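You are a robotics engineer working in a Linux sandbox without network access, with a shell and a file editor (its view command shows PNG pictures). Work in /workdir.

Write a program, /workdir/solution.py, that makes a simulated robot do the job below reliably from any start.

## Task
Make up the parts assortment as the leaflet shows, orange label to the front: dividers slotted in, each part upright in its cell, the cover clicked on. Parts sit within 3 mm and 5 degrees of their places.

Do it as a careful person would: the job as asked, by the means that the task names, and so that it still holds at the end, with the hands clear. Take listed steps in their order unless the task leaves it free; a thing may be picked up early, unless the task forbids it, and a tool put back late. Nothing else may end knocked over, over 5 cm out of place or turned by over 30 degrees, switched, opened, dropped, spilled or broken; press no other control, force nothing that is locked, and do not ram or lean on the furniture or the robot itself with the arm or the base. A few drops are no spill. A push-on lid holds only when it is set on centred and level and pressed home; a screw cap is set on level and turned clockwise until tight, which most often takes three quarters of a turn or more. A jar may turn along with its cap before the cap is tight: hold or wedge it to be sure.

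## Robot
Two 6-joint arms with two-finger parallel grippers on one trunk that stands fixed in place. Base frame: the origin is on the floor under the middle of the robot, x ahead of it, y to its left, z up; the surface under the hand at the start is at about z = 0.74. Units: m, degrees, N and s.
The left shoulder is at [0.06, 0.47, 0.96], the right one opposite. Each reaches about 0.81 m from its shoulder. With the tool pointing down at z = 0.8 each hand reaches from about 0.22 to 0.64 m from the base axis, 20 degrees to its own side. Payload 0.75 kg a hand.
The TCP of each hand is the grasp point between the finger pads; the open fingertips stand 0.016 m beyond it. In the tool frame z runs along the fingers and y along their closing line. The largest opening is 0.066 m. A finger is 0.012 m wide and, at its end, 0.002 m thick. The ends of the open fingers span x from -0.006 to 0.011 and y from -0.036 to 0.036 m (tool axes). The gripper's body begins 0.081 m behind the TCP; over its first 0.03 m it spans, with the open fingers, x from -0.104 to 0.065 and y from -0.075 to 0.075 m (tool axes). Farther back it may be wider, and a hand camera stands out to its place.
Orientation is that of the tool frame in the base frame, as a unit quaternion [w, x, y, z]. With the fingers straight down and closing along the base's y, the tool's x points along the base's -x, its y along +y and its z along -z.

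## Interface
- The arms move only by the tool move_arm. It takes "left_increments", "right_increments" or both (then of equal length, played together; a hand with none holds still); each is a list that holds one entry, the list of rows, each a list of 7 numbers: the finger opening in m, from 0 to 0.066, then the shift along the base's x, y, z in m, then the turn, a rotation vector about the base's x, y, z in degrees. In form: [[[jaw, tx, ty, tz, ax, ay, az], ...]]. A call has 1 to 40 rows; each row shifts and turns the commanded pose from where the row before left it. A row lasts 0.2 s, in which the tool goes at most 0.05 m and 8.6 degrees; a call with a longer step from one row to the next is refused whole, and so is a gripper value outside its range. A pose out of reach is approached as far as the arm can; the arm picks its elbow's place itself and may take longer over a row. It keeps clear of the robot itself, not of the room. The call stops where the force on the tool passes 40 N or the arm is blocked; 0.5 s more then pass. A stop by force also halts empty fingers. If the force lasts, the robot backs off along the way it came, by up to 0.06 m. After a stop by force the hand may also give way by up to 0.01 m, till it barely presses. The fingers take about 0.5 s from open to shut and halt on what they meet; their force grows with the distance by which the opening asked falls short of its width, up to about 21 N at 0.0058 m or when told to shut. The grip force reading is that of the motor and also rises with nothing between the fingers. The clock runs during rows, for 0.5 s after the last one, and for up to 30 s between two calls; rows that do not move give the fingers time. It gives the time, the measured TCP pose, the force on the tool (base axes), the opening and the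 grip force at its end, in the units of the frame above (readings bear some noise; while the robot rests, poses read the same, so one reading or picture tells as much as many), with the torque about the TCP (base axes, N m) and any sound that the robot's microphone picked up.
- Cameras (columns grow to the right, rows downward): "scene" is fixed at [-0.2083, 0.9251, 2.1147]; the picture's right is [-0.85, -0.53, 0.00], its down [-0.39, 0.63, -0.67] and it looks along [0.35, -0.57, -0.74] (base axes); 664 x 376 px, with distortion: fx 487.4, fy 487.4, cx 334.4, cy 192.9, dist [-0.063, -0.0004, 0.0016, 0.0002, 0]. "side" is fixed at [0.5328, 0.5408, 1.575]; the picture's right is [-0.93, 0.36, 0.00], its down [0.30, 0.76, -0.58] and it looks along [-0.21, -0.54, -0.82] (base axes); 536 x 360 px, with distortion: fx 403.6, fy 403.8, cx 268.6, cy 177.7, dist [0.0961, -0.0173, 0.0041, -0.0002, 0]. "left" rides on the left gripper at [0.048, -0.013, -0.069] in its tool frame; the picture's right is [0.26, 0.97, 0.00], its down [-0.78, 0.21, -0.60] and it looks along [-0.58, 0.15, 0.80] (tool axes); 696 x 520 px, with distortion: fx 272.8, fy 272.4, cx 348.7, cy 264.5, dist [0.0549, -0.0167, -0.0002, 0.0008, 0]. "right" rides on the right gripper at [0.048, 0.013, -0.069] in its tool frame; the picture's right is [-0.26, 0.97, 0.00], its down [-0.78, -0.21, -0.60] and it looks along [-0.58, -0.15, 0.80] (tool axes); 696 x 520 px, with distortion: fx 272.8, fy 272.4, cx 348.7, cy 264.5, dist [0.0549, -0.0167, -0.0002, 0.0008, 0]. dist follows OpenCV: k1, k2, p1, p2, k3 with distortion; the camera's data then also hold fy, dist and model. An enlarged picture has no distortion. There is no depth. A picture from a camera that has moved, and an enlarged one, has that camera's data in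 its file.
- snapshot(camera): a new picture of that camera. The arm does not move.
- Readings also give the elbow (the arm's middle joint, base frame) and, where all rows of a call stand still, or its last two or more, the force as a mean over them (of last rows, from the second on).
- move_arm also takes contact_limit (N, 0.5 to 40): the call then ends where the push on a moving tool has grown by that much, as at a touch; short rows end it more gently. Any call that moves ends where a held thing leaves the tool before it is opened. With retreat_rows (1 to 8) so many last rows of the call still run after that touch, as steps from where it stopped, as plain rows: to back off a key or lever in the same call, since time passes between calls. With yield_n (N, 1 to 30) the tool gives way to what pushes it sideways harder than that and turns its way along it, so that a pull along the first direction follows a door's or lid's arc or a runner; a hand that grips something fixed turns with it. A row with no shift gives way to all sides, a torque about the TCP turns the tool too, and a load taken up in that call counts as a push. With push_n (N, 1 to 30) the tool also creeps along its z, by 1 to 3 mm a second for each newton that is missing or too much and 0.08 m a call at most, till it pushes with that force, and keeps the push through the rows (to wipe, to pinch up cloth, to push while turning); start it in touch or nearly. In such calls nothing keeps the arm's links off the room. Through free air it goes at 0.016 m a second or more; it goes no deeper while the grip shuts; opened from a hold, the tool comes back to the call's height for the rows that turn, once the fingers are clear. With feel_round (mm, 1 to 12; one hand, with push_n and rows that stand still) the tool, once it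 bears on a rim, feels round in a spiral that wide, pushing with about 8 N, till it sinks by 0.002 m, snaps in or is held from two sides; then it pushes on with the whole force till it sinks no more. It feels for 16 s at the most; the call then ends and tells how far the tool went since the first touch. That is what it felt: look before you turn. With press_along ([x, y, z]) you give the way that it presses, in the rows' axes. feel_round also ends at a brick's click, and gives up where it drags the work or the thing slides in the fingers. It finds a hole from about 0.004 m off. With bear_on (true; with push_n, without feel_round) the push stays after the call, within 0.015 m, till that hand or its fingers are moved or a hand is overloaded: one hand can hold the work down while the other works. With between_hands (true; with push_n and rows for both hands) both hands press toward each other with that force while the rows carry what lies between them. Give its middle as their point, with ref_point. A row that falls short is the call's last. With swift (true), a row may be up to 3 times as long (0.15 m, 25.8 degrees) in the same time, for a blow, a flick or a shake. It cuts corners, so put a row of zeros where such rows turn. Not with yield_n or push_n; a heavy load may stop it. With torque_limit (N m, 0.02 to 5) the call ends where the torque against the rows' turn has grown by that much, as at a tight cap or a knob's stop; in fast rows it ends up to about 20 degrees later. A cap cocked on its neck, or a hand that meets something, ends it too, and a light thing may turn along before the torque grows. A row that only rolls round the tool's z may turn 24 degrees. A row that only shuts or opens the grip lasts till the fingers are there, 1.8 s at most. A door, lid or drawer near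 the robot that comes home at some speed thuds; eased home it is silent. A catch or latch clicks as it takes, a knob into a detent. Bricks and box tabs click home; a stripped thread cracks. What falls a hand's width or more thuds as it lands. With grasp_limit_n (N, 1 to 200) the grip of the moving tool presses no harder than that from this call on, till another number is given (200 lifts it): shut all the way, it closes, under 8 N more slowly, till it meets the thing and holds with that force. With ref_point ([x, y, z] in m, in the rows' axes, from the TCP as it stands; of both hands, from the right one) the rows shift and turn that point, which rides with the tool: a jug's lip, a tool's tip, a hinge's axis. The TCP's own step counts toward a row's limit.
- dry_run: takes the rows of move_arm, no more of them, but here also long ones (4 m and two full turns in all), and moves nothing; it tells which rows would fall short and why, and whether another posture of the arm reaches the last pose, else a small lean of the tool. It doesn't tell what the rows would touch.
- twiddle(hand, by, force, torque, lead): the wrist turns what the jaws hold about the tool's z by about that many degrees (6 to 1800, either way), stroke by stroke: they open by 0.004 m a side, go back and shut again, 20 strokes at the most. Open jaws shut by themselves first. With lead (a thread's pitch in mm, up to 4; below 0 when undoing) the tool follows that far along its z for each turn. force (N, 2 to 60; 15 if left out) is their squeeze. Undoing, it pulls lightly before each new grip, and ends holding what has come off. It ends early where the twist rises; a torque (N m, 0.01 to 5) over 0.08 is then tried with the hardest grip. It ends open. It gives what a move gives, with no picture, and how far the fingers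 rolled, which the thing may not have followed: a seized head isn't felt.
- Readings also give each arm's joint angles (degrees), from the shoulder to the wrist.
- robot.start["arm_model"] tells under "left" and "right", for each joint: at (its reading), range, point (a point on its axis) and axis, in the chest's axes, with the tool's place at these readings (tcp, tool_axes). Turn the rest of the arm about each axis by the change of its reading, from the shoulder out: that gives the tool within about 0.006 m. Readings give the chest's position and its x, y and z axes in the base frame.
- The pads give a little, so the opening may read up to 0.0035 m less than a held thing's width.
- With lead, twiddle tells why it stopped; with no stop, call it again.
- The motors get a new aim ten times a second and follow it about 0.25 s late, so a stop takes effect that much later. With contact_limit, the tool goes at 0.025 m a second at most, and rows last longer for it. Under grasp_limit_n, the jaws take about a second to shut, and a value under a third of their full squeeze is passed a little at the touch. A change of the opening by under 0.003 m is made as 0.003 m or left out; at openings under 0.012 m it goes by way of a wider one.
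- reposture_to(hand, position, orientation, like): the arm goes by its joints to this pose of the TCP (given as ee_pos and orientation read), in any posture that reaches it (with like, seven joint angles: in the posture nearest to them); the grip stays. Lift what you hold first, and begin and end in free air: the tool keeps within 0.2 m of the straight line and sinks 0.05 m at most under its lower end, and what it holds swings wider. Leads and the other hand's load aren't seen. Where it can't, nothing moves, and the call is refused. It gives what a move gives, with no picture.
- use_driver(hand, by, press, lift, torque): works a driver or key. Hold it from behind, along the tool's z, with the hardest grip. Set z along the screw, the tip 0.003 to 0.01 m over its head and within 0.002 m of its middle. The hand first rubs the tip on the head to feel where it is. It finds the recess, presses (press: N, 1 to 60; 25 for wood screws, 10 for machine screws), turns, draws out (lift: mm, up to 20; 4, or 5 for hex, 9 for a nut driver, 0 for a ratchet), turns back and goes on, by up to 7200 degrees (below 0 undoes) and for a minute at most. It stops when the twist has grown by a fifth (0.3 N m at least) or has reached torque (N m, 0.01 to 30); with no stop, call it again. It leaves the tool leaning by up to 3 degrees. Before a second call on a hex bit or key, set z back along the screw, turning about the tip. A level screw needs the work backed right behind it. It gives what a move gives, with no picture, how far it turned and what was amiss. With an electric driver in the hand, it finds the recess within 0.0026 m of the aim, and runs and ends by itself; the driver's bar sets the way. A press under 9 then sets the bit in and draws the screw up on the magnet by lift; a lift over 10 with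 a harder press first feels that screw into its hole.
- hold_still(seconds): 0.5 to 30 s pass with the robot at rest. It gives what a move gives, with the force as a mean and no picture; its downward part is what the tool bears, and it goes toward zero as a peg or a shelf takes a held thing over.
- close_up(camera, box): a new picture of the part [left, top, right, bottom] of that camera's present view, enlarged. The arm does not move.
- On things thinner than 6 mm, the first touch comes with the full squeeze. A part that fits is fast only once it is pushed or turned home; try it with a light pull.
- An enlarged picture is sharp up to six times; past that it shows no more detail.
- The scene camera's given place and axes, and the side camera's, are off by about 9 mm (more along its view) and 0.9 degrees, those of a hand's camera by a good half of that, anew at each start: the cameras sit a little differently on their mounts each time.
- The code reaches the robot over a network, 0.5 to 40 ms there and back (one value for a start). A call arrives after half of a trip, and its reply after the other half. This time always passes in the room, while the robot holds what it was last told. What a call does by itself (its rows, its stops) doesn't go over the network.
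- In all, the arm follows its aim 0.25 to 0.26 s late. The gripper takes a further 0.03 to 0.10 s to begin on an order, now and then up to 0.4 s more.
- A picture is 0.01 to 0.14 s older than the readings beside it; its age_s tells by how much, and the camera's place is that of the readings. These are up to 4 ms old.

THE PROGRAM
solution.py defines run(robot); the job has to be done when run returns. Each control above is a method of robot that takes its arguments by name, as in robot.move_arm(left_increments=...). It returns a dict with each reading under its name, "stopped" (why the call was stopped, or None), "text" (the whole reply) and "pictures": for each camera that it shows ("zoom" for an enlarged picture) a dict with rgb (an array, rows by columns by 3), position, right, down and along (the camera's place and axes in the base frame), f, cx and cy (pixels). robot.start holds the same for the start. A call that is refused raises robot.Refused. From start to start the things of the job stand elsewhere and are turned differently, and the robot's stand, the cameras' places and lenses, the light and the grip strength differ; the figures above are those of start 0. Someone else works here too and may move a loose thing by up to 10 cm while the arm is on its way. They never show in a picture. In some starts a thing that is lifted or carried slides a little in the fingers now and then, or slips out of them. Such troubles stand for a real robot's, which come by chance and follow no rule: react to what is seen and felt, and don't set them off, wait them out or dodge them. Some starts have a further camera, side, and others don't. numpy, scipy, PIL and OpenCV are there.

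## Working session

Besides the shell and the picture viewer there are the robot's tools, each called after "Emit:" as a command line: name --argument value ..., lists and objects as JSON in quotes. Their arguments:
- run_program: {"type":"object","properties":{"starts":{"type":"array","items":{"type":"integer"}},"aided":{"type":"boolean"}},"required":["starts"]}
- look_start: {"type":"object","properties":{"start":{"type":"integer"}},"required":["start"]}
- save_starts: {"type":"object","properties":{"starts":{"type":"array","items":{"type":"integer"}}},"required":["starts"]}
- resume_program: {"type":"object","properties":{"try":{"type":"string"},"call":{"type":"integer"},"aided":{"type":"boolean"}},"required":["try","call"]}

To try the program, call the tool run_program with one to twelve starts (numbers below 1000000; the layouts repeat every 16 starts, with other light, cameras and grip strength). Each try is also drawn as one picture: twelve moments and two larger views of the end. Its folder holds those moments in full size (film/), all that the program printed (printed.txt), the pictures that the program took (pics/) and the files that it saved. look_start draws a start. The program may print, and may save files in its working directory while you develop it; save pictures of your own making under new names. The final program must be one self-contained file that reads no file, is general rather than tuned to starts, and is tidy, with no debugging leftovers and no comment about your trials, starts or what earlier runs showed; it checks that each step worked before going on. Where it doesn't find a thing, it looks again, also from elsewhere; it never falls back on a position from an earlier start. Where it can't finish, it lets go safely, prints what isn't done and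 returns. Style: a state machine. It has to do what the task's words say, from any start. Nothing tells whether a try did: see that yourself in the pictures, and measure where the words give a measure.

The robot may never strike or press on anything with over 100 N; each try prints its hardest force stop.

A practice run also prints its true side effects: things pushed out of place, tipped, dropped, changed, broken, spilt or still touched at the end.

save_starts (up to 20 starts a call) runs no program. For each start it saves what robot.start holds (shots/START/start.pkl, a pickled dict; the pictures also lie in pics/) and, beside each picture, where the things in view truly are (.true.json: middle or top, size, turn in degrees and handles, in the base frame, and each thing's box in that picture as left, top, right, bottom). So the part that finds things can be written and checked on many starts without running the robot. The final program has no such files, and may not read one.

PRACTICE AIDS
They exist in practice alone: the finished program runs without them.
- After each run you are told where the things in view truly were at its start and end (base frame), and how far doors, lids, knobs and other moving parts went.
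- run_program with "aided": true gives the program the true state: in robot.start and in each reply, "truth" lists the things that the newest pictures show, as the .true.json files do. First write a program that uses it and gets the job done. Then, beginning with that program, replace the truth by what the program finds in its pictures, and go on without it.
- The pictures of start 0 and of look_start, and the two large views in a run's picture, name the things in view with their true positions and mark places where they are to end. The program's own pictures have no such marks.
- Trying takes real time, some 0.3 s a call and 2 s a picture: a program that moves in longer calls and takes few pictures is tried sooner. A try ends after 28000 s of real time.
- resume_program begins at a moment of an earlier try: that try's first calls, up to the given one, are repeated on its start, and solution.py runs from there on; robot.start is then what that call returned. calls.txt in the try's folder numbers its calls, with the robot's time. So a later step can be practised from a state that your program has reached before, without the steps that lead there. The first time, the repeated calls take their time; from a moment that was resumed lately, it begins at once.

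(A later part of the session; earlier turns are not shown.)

View /tmp/m.png

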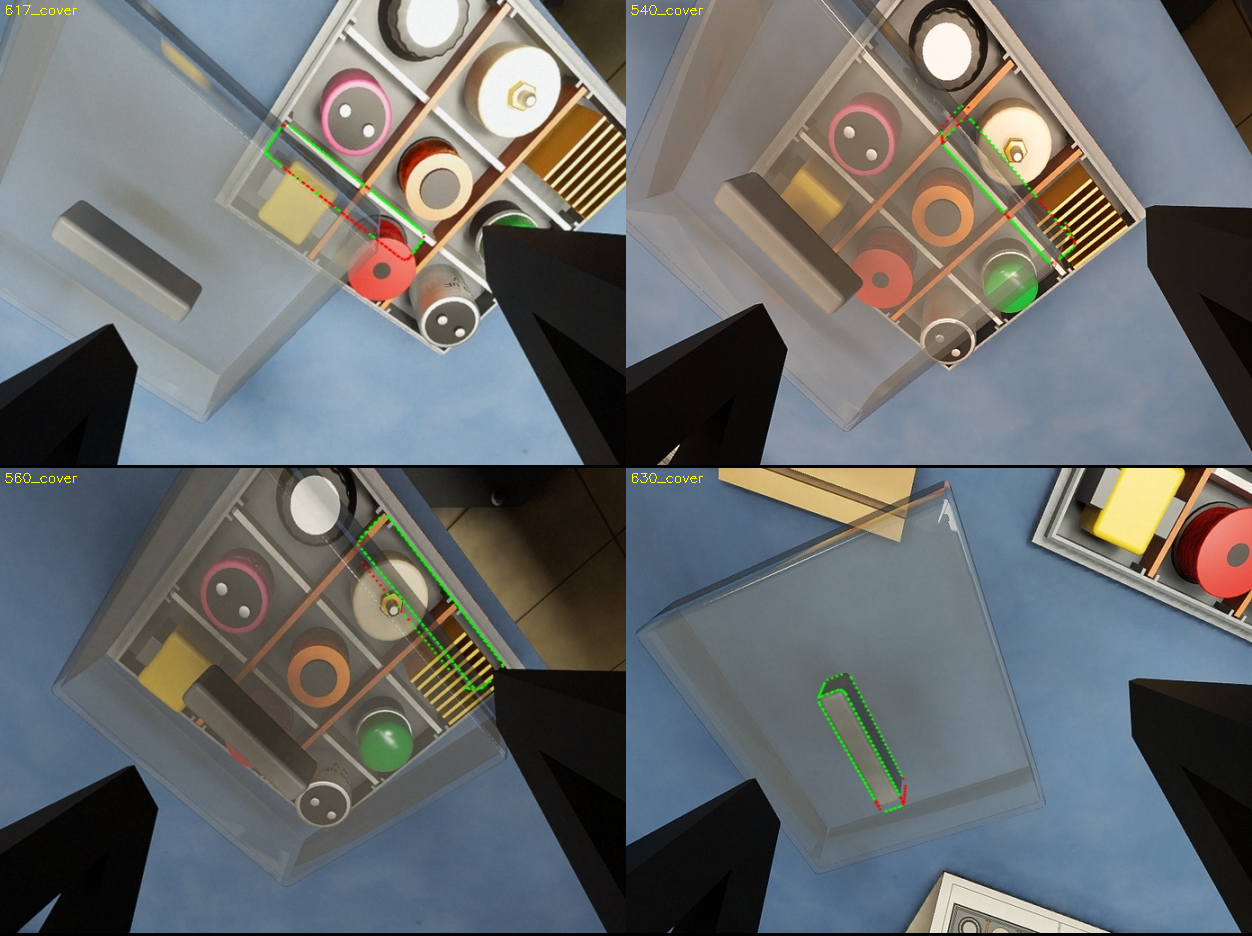

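```bash
cd /workdir && ls && wc -l src/*.py
```

```text
RESUME
SEED
__pycache__
brief.sh
build.sh
chk.py
dbg
dev.py
dev2.py
e.py
e1.py
e2.py
e3.py
e4.py
e5.py
e6.py
ex1.py
ex2.py
ex3.py
ex4.py
ex5.py
ex6.py
fix1.py
hook.py
lg.sh
log.txt
main.py
main_old.py
main_v1.py
main_v2.py
main_v3.py
main_v4.py
main_v5.py
md.py
md2.py
mont.py
my
p1.py
p2.py
p3.py
p4.py
p5.py
p6.py
pics
rec.sh
runs
shots
sol_drop.py
sol_hook.py
sol_resume.py
solution.py
src
src_v3
start0
sub.py
t1.py
t10.py
t11.py
t12.py
t13.py
t14.py
t15.py
t16.py
t17.py
t18.py
t19.py
t2.py
t20.py
t21.py
t22.py
t23.py
t24.py
t25.py
t26.py
t27.py
t28.py
t29.py
t3.py
t30.py
t31.py
t4.py
t40.py
t41.py
t42.py
t43.py
t44.py
t45.py
t46.py
t47.py
t5.py
t6.py
t7.py
t8.py
t9.py
tab.py
tidy1.py
tidy2.py
tidy3.py
tidy4.py
tr.sh
unused.py
vt.py
   249 src/10_geometry.py
   206 src/20_models.py
   233 src/30_vision.py
    86 src/35_search.py
   111 src/40_arm.py
   231 src/50_hand.py
   249 src/60_bench.py
   237 src/70_eyes.py
   524 src/80_job.py
  2126 total
```

```bash
cd /workdir && cat src/70_eyes.py
```

```text
# ----------------------------------------------------------------------------------------------- eyes

WORK_AREA = (0.18, 0.82, -0.54, 0.58)  # the range of x and of y that is searched
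# places and yaws of the left hand from which it overlooks the table
LOOKOUTS = [(0.29, 0.10, 1.0, -25), (0.28, 0.36, 1.0, -15), (0.5, 0.22, 0.98, -15), (0.42, 0.08, 0.94, -50),
            (0.52, 0.42, 0.95, -15), (0.36, 0.24, 0.93, 10), (0.33, 0.42, 0.92, -60)]
HOME = LOOKOUTS[1]
# distances and directions from which a hand looks at the case to calibrate itself
SIDES = [(0.3, 0), (0.25, -50), (0.18, -25), (0.17, 0), (0.2, 25), (0.27, 50), (0.33, -25), (0.33, 25)]


def lookout(hand, spot):
    """The tool pose for one of the lookouts, mirrored for the right hand."""
    x, y, z, yaw = spot
    side = np.sign(hand.chain.shoulder[1])
    return pose((x, side * y, z), tool_axes(side * yaw, 0))


class Eyes:
    """Finds and measures things with the hand cameras, and keeps the bench up to date."""

    def __init__(self, bench):
        self.bench = bench

    def vantage(self, hand, target, away, yaw=None, above=15, least_pitch=0):
        """A pose from which the hand sees the target, looking towards yaw or else outward; None if out of reach."""
        yaw = hand.bearing(target) if yaw is None else yaw
        poses = (hand.facing(target, away, yaw, pitch, above) for pitch in range(least_pitch, 50, 3))
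        return next((T for T in poses if hand.margin(T) > 8 and T[2, 3] > TABLE_Z + 0.1), None)

    def best_vantage(self, target, away):
        """The hand that readily sees the target from steeply above, and its pose for that; None if there is none."""
        def trouble(choice):
            hand, T, back = choice
            return 10 * bool(hand.load) + distance(hand.tool, T) / 0.15 - tilt_of(T) / 10 + back / 0.02

        choices = [(hand, self.vantage(hand, target, away + back), back)
                   for hand in self.bench.hands for back in (0, 0.01, 0.025, 0.05)]
        choices = [choice for choice in choices if choice[1] is not None]
        return min(choices, key=trouble)[:2] if choices else None

    def fit(self, view, thing, guess, doubt, but=None, more=()):
        """Fits a thing and the dividers on it, and judges by edges and colour whether the fit is `good`."""
        shape, members = self.bench.assembly(thing, but=but)
        others, in_case = self.bench.others(*members), thing.base is self.bench.case
        fit = Fit([view, *more], shape, guess, doubt, others)
        fit.colour, fit.visible = colour_match(view, shape, fit.T, others, shaded_likeness if in_case else likeness)
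        veiled = thing.kind == "case" and distance(self.bench.cover.T, guess) < 0.05
        least = 0.42 if veiled or in_case else {"divider": 0.45, "part": 0.5}.get(thing.kind, 0.55)
        fit.good = fit.score > 0.68 or fit.score > least and fit.colour > 0.22
        fit.good |= thing.upset and fit.score > 0.35 and fit.colour > 0.45
        return fit

    @staticmethod
    def close_view(hand, thing, T, margin=0.012):
        corners = block(*np.ravel([thing.opaque.low - margin, thing.opaque.high + margin], order="F"))
        return hand.picture(apply(T, corners))

    def measure(self, hand, thing, slide=0.004, spin=2.0, but=None, just_seen=False):
        """Measures a thing again near its known place. Returns whether it is there."""
        if thing.kind in ("case", "stand"):
            view = hand.picture()
        else:
            view = self.close_view(hand, thing, thing.T)
        guess, spin = thing.T, spin if thing.period else 0.03 * spin
        if thing.upset:
            doubt = spread_in(guess, [slide] * 3, (3, 3, spin))
        elif not thing.base:
            guess, doubt = standing(*guess[:2, 3], yaw_of(guess)), spread(0.002, 0.4, slide, spin)
        elif thing.kind == "divider" and thing.base is self.bench.case:
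            doubt = spread_in(guess, (0.0004, 0.001, 0.0015), (1, 1, 0.4))
        else:
            doubt = spread(*((0.0003, 0.3) if thing.kind == "part" else (0.0008, 0.6)), slide, spin)
        fit = self.fit(view, thing, guess, doubt, but)
        fit.good |= (just_seen or thing.faint) and fit.score > 0.3 and distance(guess, fit.T) < 2 * slide
        if fit.good:
            self.bench.relocate(thing, fit.T)
        return fit.good

    def look_at(self, hand, thing, just_seen=False, **doubts):
        """Measures what a thing rests on, and then the thing. What is not seen in its place counts as missing."""
        for target, options in [(thing.base, dict(but=thing))] * bool(thing.base) + [(thing, doubts)]:
            if not self.measure(hand, target, just_seen=just_seen, **options):
                target.found = False
                return False
        return True

    def side_view(self, helper):
        """The other hand's picture of the case, with its camera placed so that the case is where it is known to be."""
        case = self.bench.case
        view = self.close_view(helper, case, lifted(case.T, 0.015), margin=0.02)
        fit = self.fit(view, case, case.T, spread(0.003, 0.5))
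        view.camera = case.T @ inverse(fit.T) @ view.camera
        return [view] if fit.good else []

    def measure_load(self, hand, side_views=()):
        """Measures how the thing lies in the fingers. Returns whether it is seen there."""
        thing, tool = hand.load, hand.tool
        views = [*side_views, self.close_view(hand, thing, tool @ hand.hold)]

        def fit_round(turned, slip, swing):
            guess, lever = tool @ pose(PAD, turn(1, turned)) @ pose(-PAD) @ hand.hold, np.eye(6)
            lever[:3, 3:] = np.cross(np.eye(3), guess[:3, 3] - apply(tool, PAD)).T
            doubt = spread_in(tool, (slip, 0.0004, slip), (0.6, swing, swing if thing.kind == "part" else 0.6))
            return self.fit(views[0], thing, guess, lever @ doubt @ lever.T, more=views[1:])

        def evidence(fit):
            return (fit.score - 0.3) * fit.points

        fit = fit_round(0, 0.0015, 1.5)
        for turned in (0, 25, -25, 50, -50):
            if not turned or not fit.good:
                slipped = fit_round(turned, 0.006, 10)
                fit = slipped if slipped.good and evidence(slipped) > (1.3 if turned else 1.1) * evidence(fit) else fit
        fit.good |= fit.score > 0.35 and near(0.002, 0.002)(twist_between(tool @ hand.hold, fit.T))
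        if fit.good:
            thing.T, hand.hold = fit.T, inverse(tool) @ fit.T
        return fit.good

    def hints(self, view, thing):
        """The likeliest poses of a thing by its colours, each with a score."""
        shape = self.bench.assembly(thing, ("divider", "part"))[0]
        attitudes = [standing(0, 0, yaw) for yaw in range(0, thing.period or 1, 30 if thing.kind == "part" else 15)]
        solid, judge, power = (thing.opaque, haziness, 2) if thing.kind == "cover" else (shape, likeness, 0.5)
        found = [(score * colour_match(view, shape, T, [view.fingers], judge)[0] ** power, T)
                 for score, T in suggestions(view, solid, attitudes, WORK_AREA, most=8)]
        return sorted((pair for pair in found if pair[0] > 0.18), key=lambda pair: -pair[0])[:3]

    def scan(self, hand, view, things):
        """Looks for things that stand upright in the view that the hand has just taken, the large ones first."""
        hints = [(score + (thing.kind in ("case", "stand")), thing, T)
                 for thing in things for score, T in self.hints(view, thing)]
        for _, thing, T in sorted(hints, key=lambda hint: -hint[0]):
            if not thing.found and self.bench.has_room(thing, T):
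                self.confirm(hand, thing, T)

    def confirm(self, hand, thing, hint):
        """Takes a close look at a place where the thing's colours were seen."""
        view = self.close_view(hand, thing, hint, margin=0.025)
        yaws = {"part": range(0, thing.period or 1, 30), "case": (0, 90)}.get(thing.kind, (0,))
        doubt = spread(0.002, 0.4, 0.005, 10) if thing.kind == "part" else spread(0.002, 0.4, 0.008, 6)
        fits = [self.fit(view, thing, hint @ standing(0, 0, yaw, 0), doubt) for yaw in yaws]
        fit = max(fits, key=lambda fit: fit.score)
        if thing.kind == "cover":
            edges, overall, in_sight = 0.68, 0.55, fit.visible > 0.15 and distance(fit.T, hint) < 0.016
        else:
            edges, overall, in_sight = 0.55 if thing.kind == "part" else 0.62, 0.38, fit.visible > 0.55
        if in_sight and fit.score > edges and fit.score * fit.colour > overall:
            self.bench.relocate(thing, thing.turned_like(fit.T, thing.T) if thing.kind == "case" else fit.T)
            thing.upset = False

    def strays(self, view, thing):
        """Points where the thing's colours are seen in place of the expected ones, the likeliest first."""
        x, y = np.arange(self.bench.edge, WORK_AREA[1], 0.004), np.arange(*WORK_AREA[2:], 0.004)
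        points = np.stack(np.meshgrid(x, y, TABLE_Z + 0.028), axis=-1)[:, :, 0]
        pixels = view.pixels(points)
        shown = view.shows(pixels) & (view.sample(pixels, view.hidden) == 0)
        tones, score = view.sample(pixels, view.tints), 0
        odd, bare = np.zeros(shown.shape), np.zeros(shown.shape)
        _, colour, owner = trace(self.bench.others(), view.eye, view.rays(pixels[shown]))
        odd[shown] = 1 - np.where(owner < 0, blueness(tones[shown]), likeness(tones[shown], opponent(colour)))
        bare[shown] = owner < 0
        surface, colours = thing.shape.from_above(turn(1, 60), 0.002)
        colours, counts = np.unique(colours[np.isfinite(surface[..., 2])], axis=0, return_counts=True)
        for colour, share in zip(colours, counts / counts.sum()):
            own = np.maximum(likeness(tones, opponent(colour)), likeness(tones, opponent(0.55 * colour)))
            score += share * np.tanh(ndimage.gaussian_filter(odd * own, 3) / share)
        ring = np.pad(np.zeros((17, 17)), 4, constant_values=1)
        score *= np.clip(1.4 - 1.8 * cv2.filter2D(odd * bare, -1, ring / ring.sum()), 0, 1)
        peaks = (score == ndimage.maximum_filter(score, 11)) & (score > 0.3)
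        nearness = 1 / (1 + np.sum((points[peaks] - thing.middle) ** 2, axis=-1) / 0.2 ** 2)
        return points[peaks][np.argsort(-score[peaks] * nearness)][:3]

    def likely_points(self, view, thing):
        """Where a fallen part may be: first where it seems to stand upright, then wherever its colours show."""
        points = [apply(T, thing.shape.middle) for score, T in self.hints(view, thing)
                  if score > 0.45 and self.bench.has_room(thing, T)]
        return points + [point for point in self.strays(view, thing)
                         if all(np.linalg.norm(point - other) > 0.02 for other in points)]

    def lying_fit(self, view, thing, point):
        """The best fit of a part that may lie any way round the point, on the table or in the case."""
        floors = (FLOOR, RIM) if self.bench.over_case(point) else (0,)
        fits, ray = [], unit(point - view.eye)
        for tilts in ((0, 90), (30, 60, 125, 180)):
            for tilt, floor in itertools.product(tilts, floors):
                doubt = spread(0.006 if tilt % 90 else 0.003, 10, 0.005) if tilt else spread(0.002, 0.4, 0.005, 10)
                for rotation in thing.attitudes(tilt) if floor < RIM or not tilt % 90 else ():
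                    guess = resting(thing.shape, rotation, 0, 0, TABLE_Z + floor)
                    height = apply(guess, thing.shape.middle)[2]
                    guess[:2, 3] += (point + ray * (height - point[2]) / ray[2])[:2]
                    fit = self.fit(view, thing, guess, doubt)
                    fits.append((fit.score * fit.colour ** 0.5 * {0: 1.2, 90: 1.1}.get(tilt, 1), fit))
            best = max(fits, key=lambda pair: pair[0])[1]
            if best.score > 0.75:
                break
        return best

    def identify(self, hand, thing, point):
        """The best fit of a fallen part in a close look at a point."""
        fit = self.lying_fit(hand.picture(point + block(-0.045, 0.045, -0.045, 0.045, -0.03, 0.03)), thing, point)
        mirrors = (thing.shape.colours == MIRROR).all(axis=1).any()  # such parts show few edges
        fit.good = fit.score > (0.38 if mirrors else 0.56) and fit.colour > 0.43 and fit.visible > 0.4
        return fit

    def find_dropped_cover(self, hand):
        """Looks for the cover below where it left the fingers, where it may lean on the case."""
        cover = self.bench.cover
        guesses = [standing(*cover.T[:2, 3], yaw_of(cover.T), TABLE_Z + z) for z in (0, LEDGE, RIM + 0.015)]
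        view = self.close_view(hand, cover, guesses[1], margin=0.04)
        fits = [self.fit(view, cover, guess, spread(0.008, tilt, 0.015, 8)) for guess in guesses for tilt in (2, 8)]
        fit = max(fits, key=lambda fit: fit.score)
        if fit.score > 0.65:
            self.note_fallen(cover, fit.T)

    def note_fallen(self, thing, T):
        self.bench.relocate(thing, T)
        thing.base = self.bench.case if self.bench.over_case(thing.middle) else None
        thing.upset = tilt_of(T) > 3 or not thing.base and T[2, 3] > TABLE_Z + 0.008

    def note_table_edge(self, view):
        """Notes the nearest x at which the table is seen."""
        x = np.arange(0.12, 0.5, 0.004)
        pixels = view.pixels(np.stack(np.meshgrid(x, np.arange(-0.2, 0.2, 0.01), TABLE_Z), axis=-1)[:, :, 0])
        blue = blueness(view.sample(pixels, view.tints)) * view.shows(pixels) * (view.sample(pixels, view.hidden) == 0)
        edge = x[np.argmax(np.r_[blue.mean(axis=0)[:-1] > 0.4, True])]
        self.bench.edge = min(edge, self.bench.edge or edge)

    def label_shows(self, hand, case):
        """Whether the label is seen where it would be with the case at this pose; None if that is hidden."""
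        view = hand.picture(apply(case, LABEL.points))
        others = self.bench.others()
        T = case @ pose((0, -0.0005, 0))
        match, visible = colour_match(view, LABEL, T, others, lambda tones, _: np.clip(tones[:, 1] / 0.2 - 0.5, 0, 1))
        return None if visible < 0.4 or 0.15 < match < 0.35 else match > 0.25
```

```bash
cd /workdir && cat src/80_job.py
```

```text
# ------------------------------------------------------------------------------------------------ job

MOST_OFF, MOST_TURNED = 0.003, 5  # how far a part may be from its place
MOST_STEPS = 400


class Job:
    """The state machine. Each state is a method that returns the next one, or None at the end."""

    def __init__(self, robot):
        self.hands = [Hand(robot, side) for side in ("left", "right")]
        self.bench = Bench(self.hands)
        self.eyes, self.case = Eyes(self.bench), self.bench.case
        self.calibration, self.plan, self.path, self.trouble = None, None, None, None
        self.oriented, self.inspected, self.rounds = False, False, 0

    def run(self):
        state = self.find_case
        for step in itertools.count():
            try:
                state = state() if step != MOST_STEPS else self.fail("it took too many steps")
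            except (self.hands[0].robot.Refused, ValueError) as error:
                state = self.fail(f"a step went wrong: {error}") if state != self.give_up else None
            if state is None:
                return

    def fail(self, trouble):
        self.trouble = trouble
        return self.give_up

    # moving about

    def go(self, hand, goal, opening=OPEN):
        """Takes a hand to a pose, with the other hand at home. Returns why it was stopped, or None."""
        other = self.other(hand)
        home = lookout(other, HOME)
        away = np.linalg.norm(other.tool[:3, 3] - home[:3, 3]) > 0.03
        return away and self.travel(other, home) or self.travel(hand, goal, opening)

    def travel(self, hand, goal, opening=OPEN):
        """Moves a hand over all that is in the way."""
        hand.jaw = 0.0 if hand.load else min(opening, OPEN)
        start, points = hand.tool, gripper_shape(OPEN).points
        points = np.r_[points, apply(hand.hold, hand.load.shape.points)] if hand.load else points
        hang = -min((points @ T[2, :3]).min() for T in (start, goal))
        top = self.bench.height_between(start, goal, 0.07 + (hand.load.shape.radius if hand.load else 0.02), hand.load)
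        unknown = not all(thing.found for thing in self.bench.things)
        return hand.travel(goal, max(top, TABLE_Z + 0.075 * unknown) + hang + 0.014)

    def other(self, hand):
        return self.hands[hand is self.hands[0]]

    @staticmethod
    def hover(tool, points, over):
        """The pose above `tool` at which these points, given in its frame, are clear of the height `over`."""
        return lifted(tool, max(over + 0.014 - apply(tool, points)[:, 2].min(), 0.01))

    # getting to know the table

    def find_case(self):
        for spot, hand in itertools.product(LOOKOUTS, self.hands[::-1]):
            self.go(hand, lookout(hand, spot))
            view = hand.picture()
            attitudes = [standing(0, 0, yaw) for yaw in range(0, 180, 15)]
            for _, hint in suggestions(view, CASE, attitudes, WORK_AREA, most=2):
                tries = [Calibration(self.hands, hint @ standing(0, 0, yaw, 0)) for yaw in (0, 90)]
                sightings = [calibration.measure(hand, view, of_case=True) for calibration in tries]
                best = np.argmax([sighting.score for sighting in sightings])
                if tries[best].add(sightings[best], least=0.72):
                    self.calibration = tries[best]
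                    return self.calibrate
        return self.fail("the case was not found")

    def calibrate(self):
        """Each hand looks at its own fingers, and at the case from several sides."""
        calibration = self.calibration
        for hand in self.hands[::-1]:
            seen, fingers = 0, False
            for away, aside in SIDES:
                if not fingers:
                    fingers = calibration.add(calibration.measure(hand, hand.finger_picture(), of_case=False), 0.85)
                middle = apply(calibration.case, CASE.middle)
                vantage = self.eyes.vantage(hand, middle, away, hand.bearing(middle) + aside)
                if seen < 6 and vantage is not None and not self.go(hand, vantage):
                    seen += calibration.add(calibration.measure(hand, hand.picture(), of_case=True), 0.6)
            if seen < 3 or not fingers:
                return self.fail(f"the {hand.side} camera could not be calibrated")
        calibration.revise()
        self.bench.relocate(self.case, calibration.case)
        return self.survey

    def survey(self):
        for hand in self.hands:
            self.go(hand, lookout(hand, LOOKOUTS[0]))
            view = hand.picture()
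            self.eyes.note_table_edge(view)
            self.eyes.scan(hand, view, self.missing())
        return self.search

    def missing(self):
        return [thing for thing in self.bench.things if not thing.found and not (thing.base and not thing.base.found)]

    def search(self):
        """Looks for what is missing: round its last place, from all lookouts, then again as faint or fallen."""
        for thing, T in [(thing, thing.T) for thing in self.missing()]:
            self.look_near(thing)
            thing.faint = distance(T, thing.T) < 0.008 if thing.found else thing.faint
        for spots in (LOOKOUTS[1:3], LOOKOUTS[3:] + LOOKOUTS[:1]):
            for hand, spot in itertools.product(self.hands, spots):
                if any(thing.kind != "divider" for thing in self.missing()):
                    self.go(hand, lookout(hand, spot))
                    self.look_round(hand)
        if not self.missing():
            return self.choose
        if all(thing.faint for thing in self.missing()):
            return self.fail("these were not found: " + ", ".join(thing.name for thing in self.missing()))
        for thing in self.missing():
            thing.faint, thing.upset, thing.doubtful = True, thing.upset or thing.kind == "part", []
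        return self.search

    def look_near(self, thing):
        """Looks for a thing round its last place, if it has had one."""
        target, seen_before = np.r_[thing.middle[:2], min(thing.middle[2], TABLE_Z + 0.06)], thing.T[0, 3] > 0
        vantage = seen_before and self.eyes.best_vantage(target, 0.22 if thing.faint else 0.27)
        if thing.found or not vantage:
            return
        hand = vantage[0]
        self.go(*vantage)
        if (thing.faint or thing.base and not thing.upset) and not self.eyes.look_at(hand, thing):
            thing.upset |= thing.kind == "part" and self.case.found
        if thing.upset and thing.kind == "cover":
            self.eyes.find_dropped_cover(hand)
        if self.missing():
            self.look_round(hand)

    def look_round(self, hand):
        """Looks for all that is missing from where the hand is, and from close by where a fallen part may be."""
        view, wanted = hand.picture(), [thing for thing in self.missing() if thing.kind != "divider"]
        fallen = [thing for thing in wanted if thing.kind == "part" and thing.upset]
        self.eyes.scan(hand, view, [thing for thing in wanted if thing not in fallen])
        for thing in fallen:
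            self.find_fallen(thing, view)

    def find_fallen(self, thing, view):
        """Looks from close by where the view suggests a fallen part. A weak fit counts only for want of a better one.

        It counts only once at a place, unless the part has been looked for everywhere else.
        """
        weak = []
        for point in self.eyes.likely_points(view, thing):
            visits = sum(np.linalg.norm(point - other) < 0.02 for other in thing.doubtful)
            vantage = visits < 2 and self.eyes.best_vantage(point, 0.19 + 0.04 * visits)
            if not vantage or self.go(*vantage):
                continue
            fit = self.eyes.identify(vantage[0], thing, point)
            if fit.good and fit.score > 0.68 and fit.points > 100:
                self.eyes.note_fallen(thing, fit.T)
                return
            thing.doubtful.append(point)
            if fit.good and (thing.faint or not visits):
                weak.append(fit)
        if weak:
            self.eyes.note_fallen(thing, max(weak, key=lambda fit: fit.score * fit.colour).T)

    def read_label(self):
        """Tells the case's front from its back."""
        sides = sorted(self.case.T @ self.case.turns, key=lambda T: -T[0, 1])
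        for aside, side, hand in itertools.product((0, 30, -30, 55, -55), sides, self.hands[::-1]):
            label, yaw = apply(side, LABEL.middle), yaw_of(side) + 90 + aside
            vantage = self.eyes.vantage(hand, label, 0.24, yaw, least_pitch=15)
            if vantage is not None and not self.go(hand, vantage) and self.eyes.measure(hand, self.case):
                side = self.case.turned_like(self.case.T, side)
                shows = self.eyes.label_shows(hand, side)
                if shows is not None:
                    self.case.T, self.oriented = side if shows else side @ self.case.turns[1], True
                    return self.choose
        return self.fail("the label was not found")

    # deciding

    def choose(self):
        """Picks what to do next: first whatever has gone wrong, then the case's place, then the leaflet's next step."""
        bench, todo = self.bench, self.bench.todo
        if self.missing():
            return self.search
        if not self.oriented:
            return self.read_label
        for thing in todo:
            if thing.tries > 9:
                return self.fail(f"the {thing.name} could not be brought to its place")
        for hand in self.hands:
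            if hand.load and (hand.load is not todo[0] or hand.load.upset and hand.load.kind == "part"):
                self.plan = bench.plan_down(hand)
                return self.carry if self.plan else self.fail(f"the {hand.load.name} can't be set down")
        for thing in bench.astray():
            self.plan = bench.plan_aside(thing) or bench.plan_aside(thing, lying=True)
            return self.pick if self.plan else self.doubt(thing)
        if todo[0] is bench.cover and not self.inspected and not any(hand.load for hand in self.hands):
            return self.inspect
        if todo[0].kind == "part" and bench.in_cell(todo[0]):
            return self.check_part
        return self.plan_case() or self.plan_step()

    def plan_case(self):
        """The state that brings the case nearer to where it is best filled, or None if it stands well."""
        bench, todo = self.bench, self.bench.todo
        askew = abs(wrap(yaw_of(self.case.T) - FRONT)) > 7
        if not askew and bench.strain(self.case.T, todo).max() < (3.5 if todo == bench.steps else 5):
            return None
        path, in_way = bench.route(todo)
        if not path or not askew and distance(path[-1], self.case.T) < 0.012:
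            return None
        if in_way:
            self.plan = bench.plan_aside(in_way[0], path, path[-1] @ in_way[0].seat)
            return self.pick if self.plan else self.doubt(in_way[0])
        self.plan, self.path = bench.stroke(path)
        return self.drag if self.plan else self.fail("the case can't be gripped")

    def plan_step(self):
        """The state that takes the next thing to its place, by way of a handier spot if need be."""
        bench, thing = self.bench, self.bench.todo[0]
        holder = next((hand for hand in self.hands if hand.load is thing), None)
        goal = self.case.T @ thing.seat
        if holder:
            self.plan = bench.plan_held(holder, goal) or bench.plan_down(holder)
            return self.carry if self.plan else self.fail(f"the {thing.name} can't be brought to its place")
        self.plan = bench.plan(thing, goal)
        if thing.kind != "divider" and (not self.plan or self.plan.cost > 5 + 3 * thing.tries):
            aside = bench.plan_aside(thing, then=goal)
            self.plan = aside if aside and (not self.plan or aside.cost + 1.5 < self.plan.cost) else self.plan
        return self.pick if self.plan else self.doubt(thing)

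    def doubt(self, thing):
        """Has a thing that seems out of reach looked for anew."""
        thing.tries, thing.found = thing.tries + 3, False
        return self.search

    # handling

    def approach(self):
        """Brings the open hand over the planned thing. Returns whether that is seen where the plan has it."""
        _, hand, thing, grip, width, _ = self.plan
        planned, opening = thing.T, max(self.bench.opening(thing.T @ grip, thing, width), width + 0.009)
        above = self.hover(planned @ grip, gripper_shape(OPEN).points, self.bench.top(thing) + 0.004)
        if self.go(hand, above, opening):
            return False
        return self.eyes.look_at(hand, thing) and distance(thing.T, planned) < 0.012

    def grasp(self):
        """Sinks round the planned thing and closes the fingers. Returns whether they hold it."""
        _, hand, thing, grip, width, _ = self.plan
        tool = thing.T @ grip
        stopped = hand.line(lifted(tool, hand.tool[2, 3] - tool[2, 3] - 0.008), tool)
        in_cell = thing.base is self.case  # there it is too well hidden for another look
        if not stopped and (in_cell or self.eyes.measure(hand, thing, slide=0.0015, spin=1, just_seen=True)):
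            hand.settle(thing.T @ grip, near(0.0015, 0.0015), tries=4)
            if distance(hand.tool, thing.T @ grip) < 0.006:
                hand.set_jaw(0, rows=3)
                if max(width - 0.012, 0.0008) < hand.width < width + 0.004:
                    return True
        self.let_go(hand, width + 0.012)
        return False

    def take_up(self):
        """Notes that the planned thing is in the fingers, which have centred it."""
        _, hand, thing, grip, width, _ = self.plan
        hand.load, thing.base = thing, None
        hand.hold, hand.span = inverse(hand.tool) @ thing.T, min(width, hand.width + 0.004)
        hand.hold[1, 3] -= apply(hand.hold, apply(grip, PAD))[1]

    def let_go(self, hand, opening, pressing=True):
        """Opens the fingers and rises clear of the thing."""
        if pressing:
            hand.relax()
        hand.set_jaw(opening, rows=3)
        if hand.width < hand.jaw - 0.002:  # fingers that are spread in a cell would lift the case
            hand.set_jaw(hand.width - 0.003, rows=3)
        hand.load = None
        hand.line(lifted(hand.tool, 0.045))

    def drag(self):
        """Slides the case along the planned path, holding it by a wall."""
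        hand, case = self.plan.hand, self.case
        case.tries += 1
        if case.tries > 12:
            return self.fail("the case would not go to its place")
        if not (self.approach() and self.grasp()):
            return self.choose
        hold = inverse(case.T) @ hand.tool
        height = case.T[2, 3] - TABLE_Z + 0.002
        hand.line(*(lifted(T @ hold, height) for T in self.path[1:]), step=0.012)
        reached = hand.tool @ inverse(hold)
        self.bench.relocate(case, standing(*reached[:2, 3], yaw_of(reached)))
        self.let_go(hand, 0.014)
        vantage = self.eyes.vantage(hand, case.middle, 0.22)
        if vantage is not None:
            self.go(hand, vantage)
        self.eyes.look_at(hand, case, slide=0.008, spin=5)
        return self.choose

    def pick(self):
        _, hand, thing, _, _, goal = self.plan
        thing.tries += 1
        if not (self.approach() and self.grasp()):
            thing.found &= not thing.upset
            return self.choose
        self.take_up()
        stopped = not hand.settle(lifted(hand.tool, 0.035), near(0.01, 0.004), tries=3)
        if not self.holds(hand):
            return self.lost
        self.plan = self.bench.plan_held(hand, goal)
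        return self.carry if self.plan and not stopped else self.choose

    def holds(self, hand):
        """Whether the thing is still in the fingers; notes how it lies there."""
        if hand.width > 0.0008 and hand.load.kind != "divider":
            self.eyes.measure_load(hand)
        return hand.width > 0.0008

    def lost(self):
        """The thing is no longer in the fingers."""
        hand, thing = self.plan.hand, self.plan.thing
        print(f"The {thing.name} left the fingers and is looked for.")
        self.let_go(hand, OPEN)
        thing.found, thing.upset, thing.faint, thing.placing, thing.doubtful = False, True, False, None, []
        return self.search

    def carry(self):
        _, hand, thing, _, _, goal = self.plan
        self.bring(hand, goal)
        if not self.holds(hand):
            return self.lost
        if distance(goal, self.case.T @ thing.seat) < 0.02:
            planned = self.case.T
            if not self.eyes.look_at(hand, self.case) or distance(self.case.T, planned) > 0.012:
                thing.tries += 1
                return self.choose
            self.plan = self.plan._replace(goal=self.bench.seat(thing, goal))
            return self.lower if thing.kind == "part" else self.insert
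        self.set_down(hand, goal)
        if thing.upset:
            thing.found = False
        else:
            self.eyes.look_at(hand, thing)
        return self.choose

    def bring(self, hand, goal):
        """Carries the thing in a hand to just above a pose."""
        thing = hand.load
        over = self.bench.height_between(goal, goal, thing.shape.radius, thing)
        self.go(hand, self.hover(goal @ inverse(hand.hold), apply(hand.hold, thing.shape.points), over))

    def set_down(self, hand, goal):
        """Lowers the thing in a hand to a pose on the table and leaves it there."""
        thing, tool = hand.load, goal @ inverse(hand.hold)
        hand.line(lifted(tool, 0.006))
        hand.line(lifted(tool, -0.002), free=False)
        self.let_go(hand, self.bench.opening(tool, thing, hand.span))
        thing.T, thing.upset = goal, thing.upset or tilt_of(goal) > 3

    def take_aim(self):
        """Measures the case and the thing in the hand from close by. Returns the tool pose that seats it, or None."""
        _, hand, thing, _, _, goal = self.plan
        if not self.eyes.measure(hand, self.case, slide=0.002, spin=1, just_seen=True):
            return None
        if thing.kind == "part":
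            self.eyes.measure_load(hand)
        elif not self.eyes.measure_load(hand, self.eyes.side_view(self.other(hand))):
            return None
        self.plan = self.plan._replace(goal=self.bench.seat(thing, goal))
        return self.plan.goal @ inverse(hand.hold)

    def lower(self):
        """Sets a part down in the middle of its cell."""
        hand = self.plan.hand
        planned = self.plan.goal @ inverse(hand.hold)
        hand.settle(lifted(planned, hand.tool[2, 3] - planned[2, 3] - 0.004), near(0.002, 0.01), tries=3)
        tool = None if hand.line(lifted(planned, 0.004)) else self.take_aim()
        if tool is None or distance(tool, planned) > 0.006:
            return self.withdraw
        hand.trim(lifted(self.plan.goal, 0.0018), 0.0008)
        return self.release

    def insert(self):
        """Lowers a divider into its slots, or the cover over the case's wall, while the other hand watches."""
        _, hand, thing, _, _, goal = self.plan
        helper, depth = self.other(hand), RIM - thing.seat[2, 3]
        watch = self.eyes.vantage(helper, self.case.middle, 0.41, -55 * np.sign(helper.chain.shoulder[1]), above=-22)
        if watch is not None:
            self.travel(helper, watch)
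        tool, offset, hand.snapped = goal @ inverse(hand.hold), 0.0005 * hand.inward, False
        for across in (0, 0, 0.0008, -0.0008, 0.0004, -0.0004):
            hand.line(lifted(tool, depth + 0.008))
            tool = self.take_aim()
            if tool is None:
                break
            aim = shifted(tool, offset + across * goal[:3, 1])
            hand.settle(lifted(aim, depth + 0.0035), near(0.0012, 0.003, lever=0.08), tries=8)
            hand.wiggle(lifted(aim, depth - 0.008), 0.45, rows=14)
            tool = self.take_aim()
            if tool is None:
                break
            if self.stands_over(thing) < depth - 0.003 and self.push_home(hand, tool):
                return self.release
            downhill = (thing.T[:3, 2] - self.case.T[:3, 2]) * (1, 1, 0)
            if np.linalg.norm(downhill) > 0.025:
                offset += (0.0007 if thing.kind == "divider" else -0.0007) * unit(downhill)
        return self.withdraw

    def push_home(self, hand, tool):
        """Pushes a divider down to the floor, or the cover until it is heard to snap. Returns whether it got there."""
        if hand.load.kind == "divider":
            hand.line(lifted(tool, -0.004), free=False)
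            return hand.tool[2, 3] < tool[2, 3] + 0.002
        for depth in np.arange(0.014, 0.045, 0.005):
            if hand.snapped or hand.line(shifted(tool, depth * (0.28 * hand.inward - UP)), step=0.004, free=False):
                break
        return hand.snapped

    def stands_over(self, thing):
        """How far the highest end of a thing is above its planned place."""
        return np.max(apply(thing.T, thing.shape.points)[:, 2] - apply(self.plan.goal, thing.shape.points)[:, 2])

    def withdraw(self):
        hand = self.plan.hand
        self.plan.thing.tries += 1
        hand.line(lifted(hand.tool, 0.05))
        return self.choose if self.holds(hand) else self.lost

    def release(self):
        _, hand, thing, _, _, goal = self.plan
        thing.placing = self.plan._replace(grip=inverse(hand.hold), width=hand.span)
        if thing.kind == "part":
            self.let_go(hand, self.bench.opening(hand.tool, thing, hand.span), pressing=False)
        else:
            self.let_go(hand, hand.span + 0.012)
        thing.T, thing.base = goal, self.case
        thing.upset = thing.faint = self.case.faint = self.inspected = False
        return self.choose if thing.kind == "part" else self.check_fit

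    # checking

    def check_fit(self):
        """Sees whether a divider or the cover is home."""
        hand, thing = self.plan.hand, self.plan.thing
        if self.eyes.look_at(hand, thing, slide=0.0015, spin=1.5, just_seen=True):
            seat = self.bench.seat(thing, thing.T)
            _, across, up = apply(inverse(seat), thing.T[:3, 3])
            centred = abs(across) < (0.002 if thing.kind == "divider" else 0.004)
            thing.seated = centred and up < 0.003 and tilt_of(inverse(seat) @ thing.T) < 3
            thing.T = seat if thing.seated else thing.T
        return self.finish if thing.kind == "cover" else self.choose

    def check_part(self):
        """Measures the next part in its cell. While it is easily shifted, it may use only a share of the tolerance."""
        thing = self.bench.todo[0]
        vantage = self.eyes.best_vantage(thing.middle, 0.165 + 0.01 * max(thing.tries - 1, 0))
        if not vantage:
            return self.fail(f"the {thing.name} can't be seen in its cell")
        self.go(*vantage)
        if not self.eyes.look_at(vantage[0], thing, slide=0.0015, spin=1.5):
            thing.tries += 1
            return self.search
        seat = self.bench.seat(thing, thing.T)
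        off, turned = distance(thing.T, seat), abs(wrap(yaw_of(seat) - yaw_of(thing.T))) if thing.period else 0
        self.plan = self.bench.plan_shift(thing)
        share = min(0.53 + 0.13 * bool(self.rounds) + 0.08 * max(thing.shifts - 2, 0), 1) if self.plan else 1
        thing.seated = off < share * MOST_OFF and turned < share * MOST_TURNED
        if thing.seated:
            return self.choose
        if self.plan and thing.shifts < 10:
            return self.adjust
        return self.fail(f"the {thing.name} can't be centred in its cell")

    def adjust(self):
        """Shifts a part that stands off the middle of its cell by as much as the check found."""
        _, hand, thing, _, _, goal = self.plan
        correction = inverse(thing.T) @ goal
        thing.shifts += 1
        if not (self.approach() and self.grasp()):
            return self.choose
        self.plan = self.plan._replace(goal=thing.T @ correction)
        self.take_up()
        hand.line(lifted(hand.tool, 0.004))
        hand.trim(lifted(self.plan.goal, 0.0018), 0.0007)
        return self.release

    def inspect(self):
        """Has all parts checked once more before the cover closes them in."""
        for thing in self.bench.steps:
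            thing.seated &= thing.kind != "part"
        self.inspected, self.rounds = True, self.rounds + 1
        return self.choose

    # ending

    def finish(self):
        self.go(self.hands[0], lookout(self.hands[0], HOME))
        if self.bench.cover.seated:
            print("The assortment is made up.")
        else:
            print("Not confirmed: the cover was heard to snap on, but is not seen in its place.")

    def give_up(self):
        """Tells what is left undone, sets down what the hands hold and moves them clear."""
        print(f"Stopped because {self.trouble}.")
        print("Not done:", ", ".join(thing.name for thing in self.bench.todo))
        for hand in [hand for hand in self.hands if hand.load]:
            thing, plan = hand.load, self.bench.plan_down(hand)
            if plan:
                self.bring(hand, plan.goal)
                self.set_down(hand, plan.goal)
            else:
                below = self.bench.height_between(thing.T, thing.T, 0, thing)
                drop = max(apply(thing.T, thing.shape.points)[:, 2].min() - below, 0)
                hand.line(lifted(hand.tool, -drop), step=0.005, free=False)
                self.let_go(hand, OPEN)
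        self.go(self.hands[0], lookout(self.hands[0], HOME))


def run(robot):
    Job(robot).run()
```

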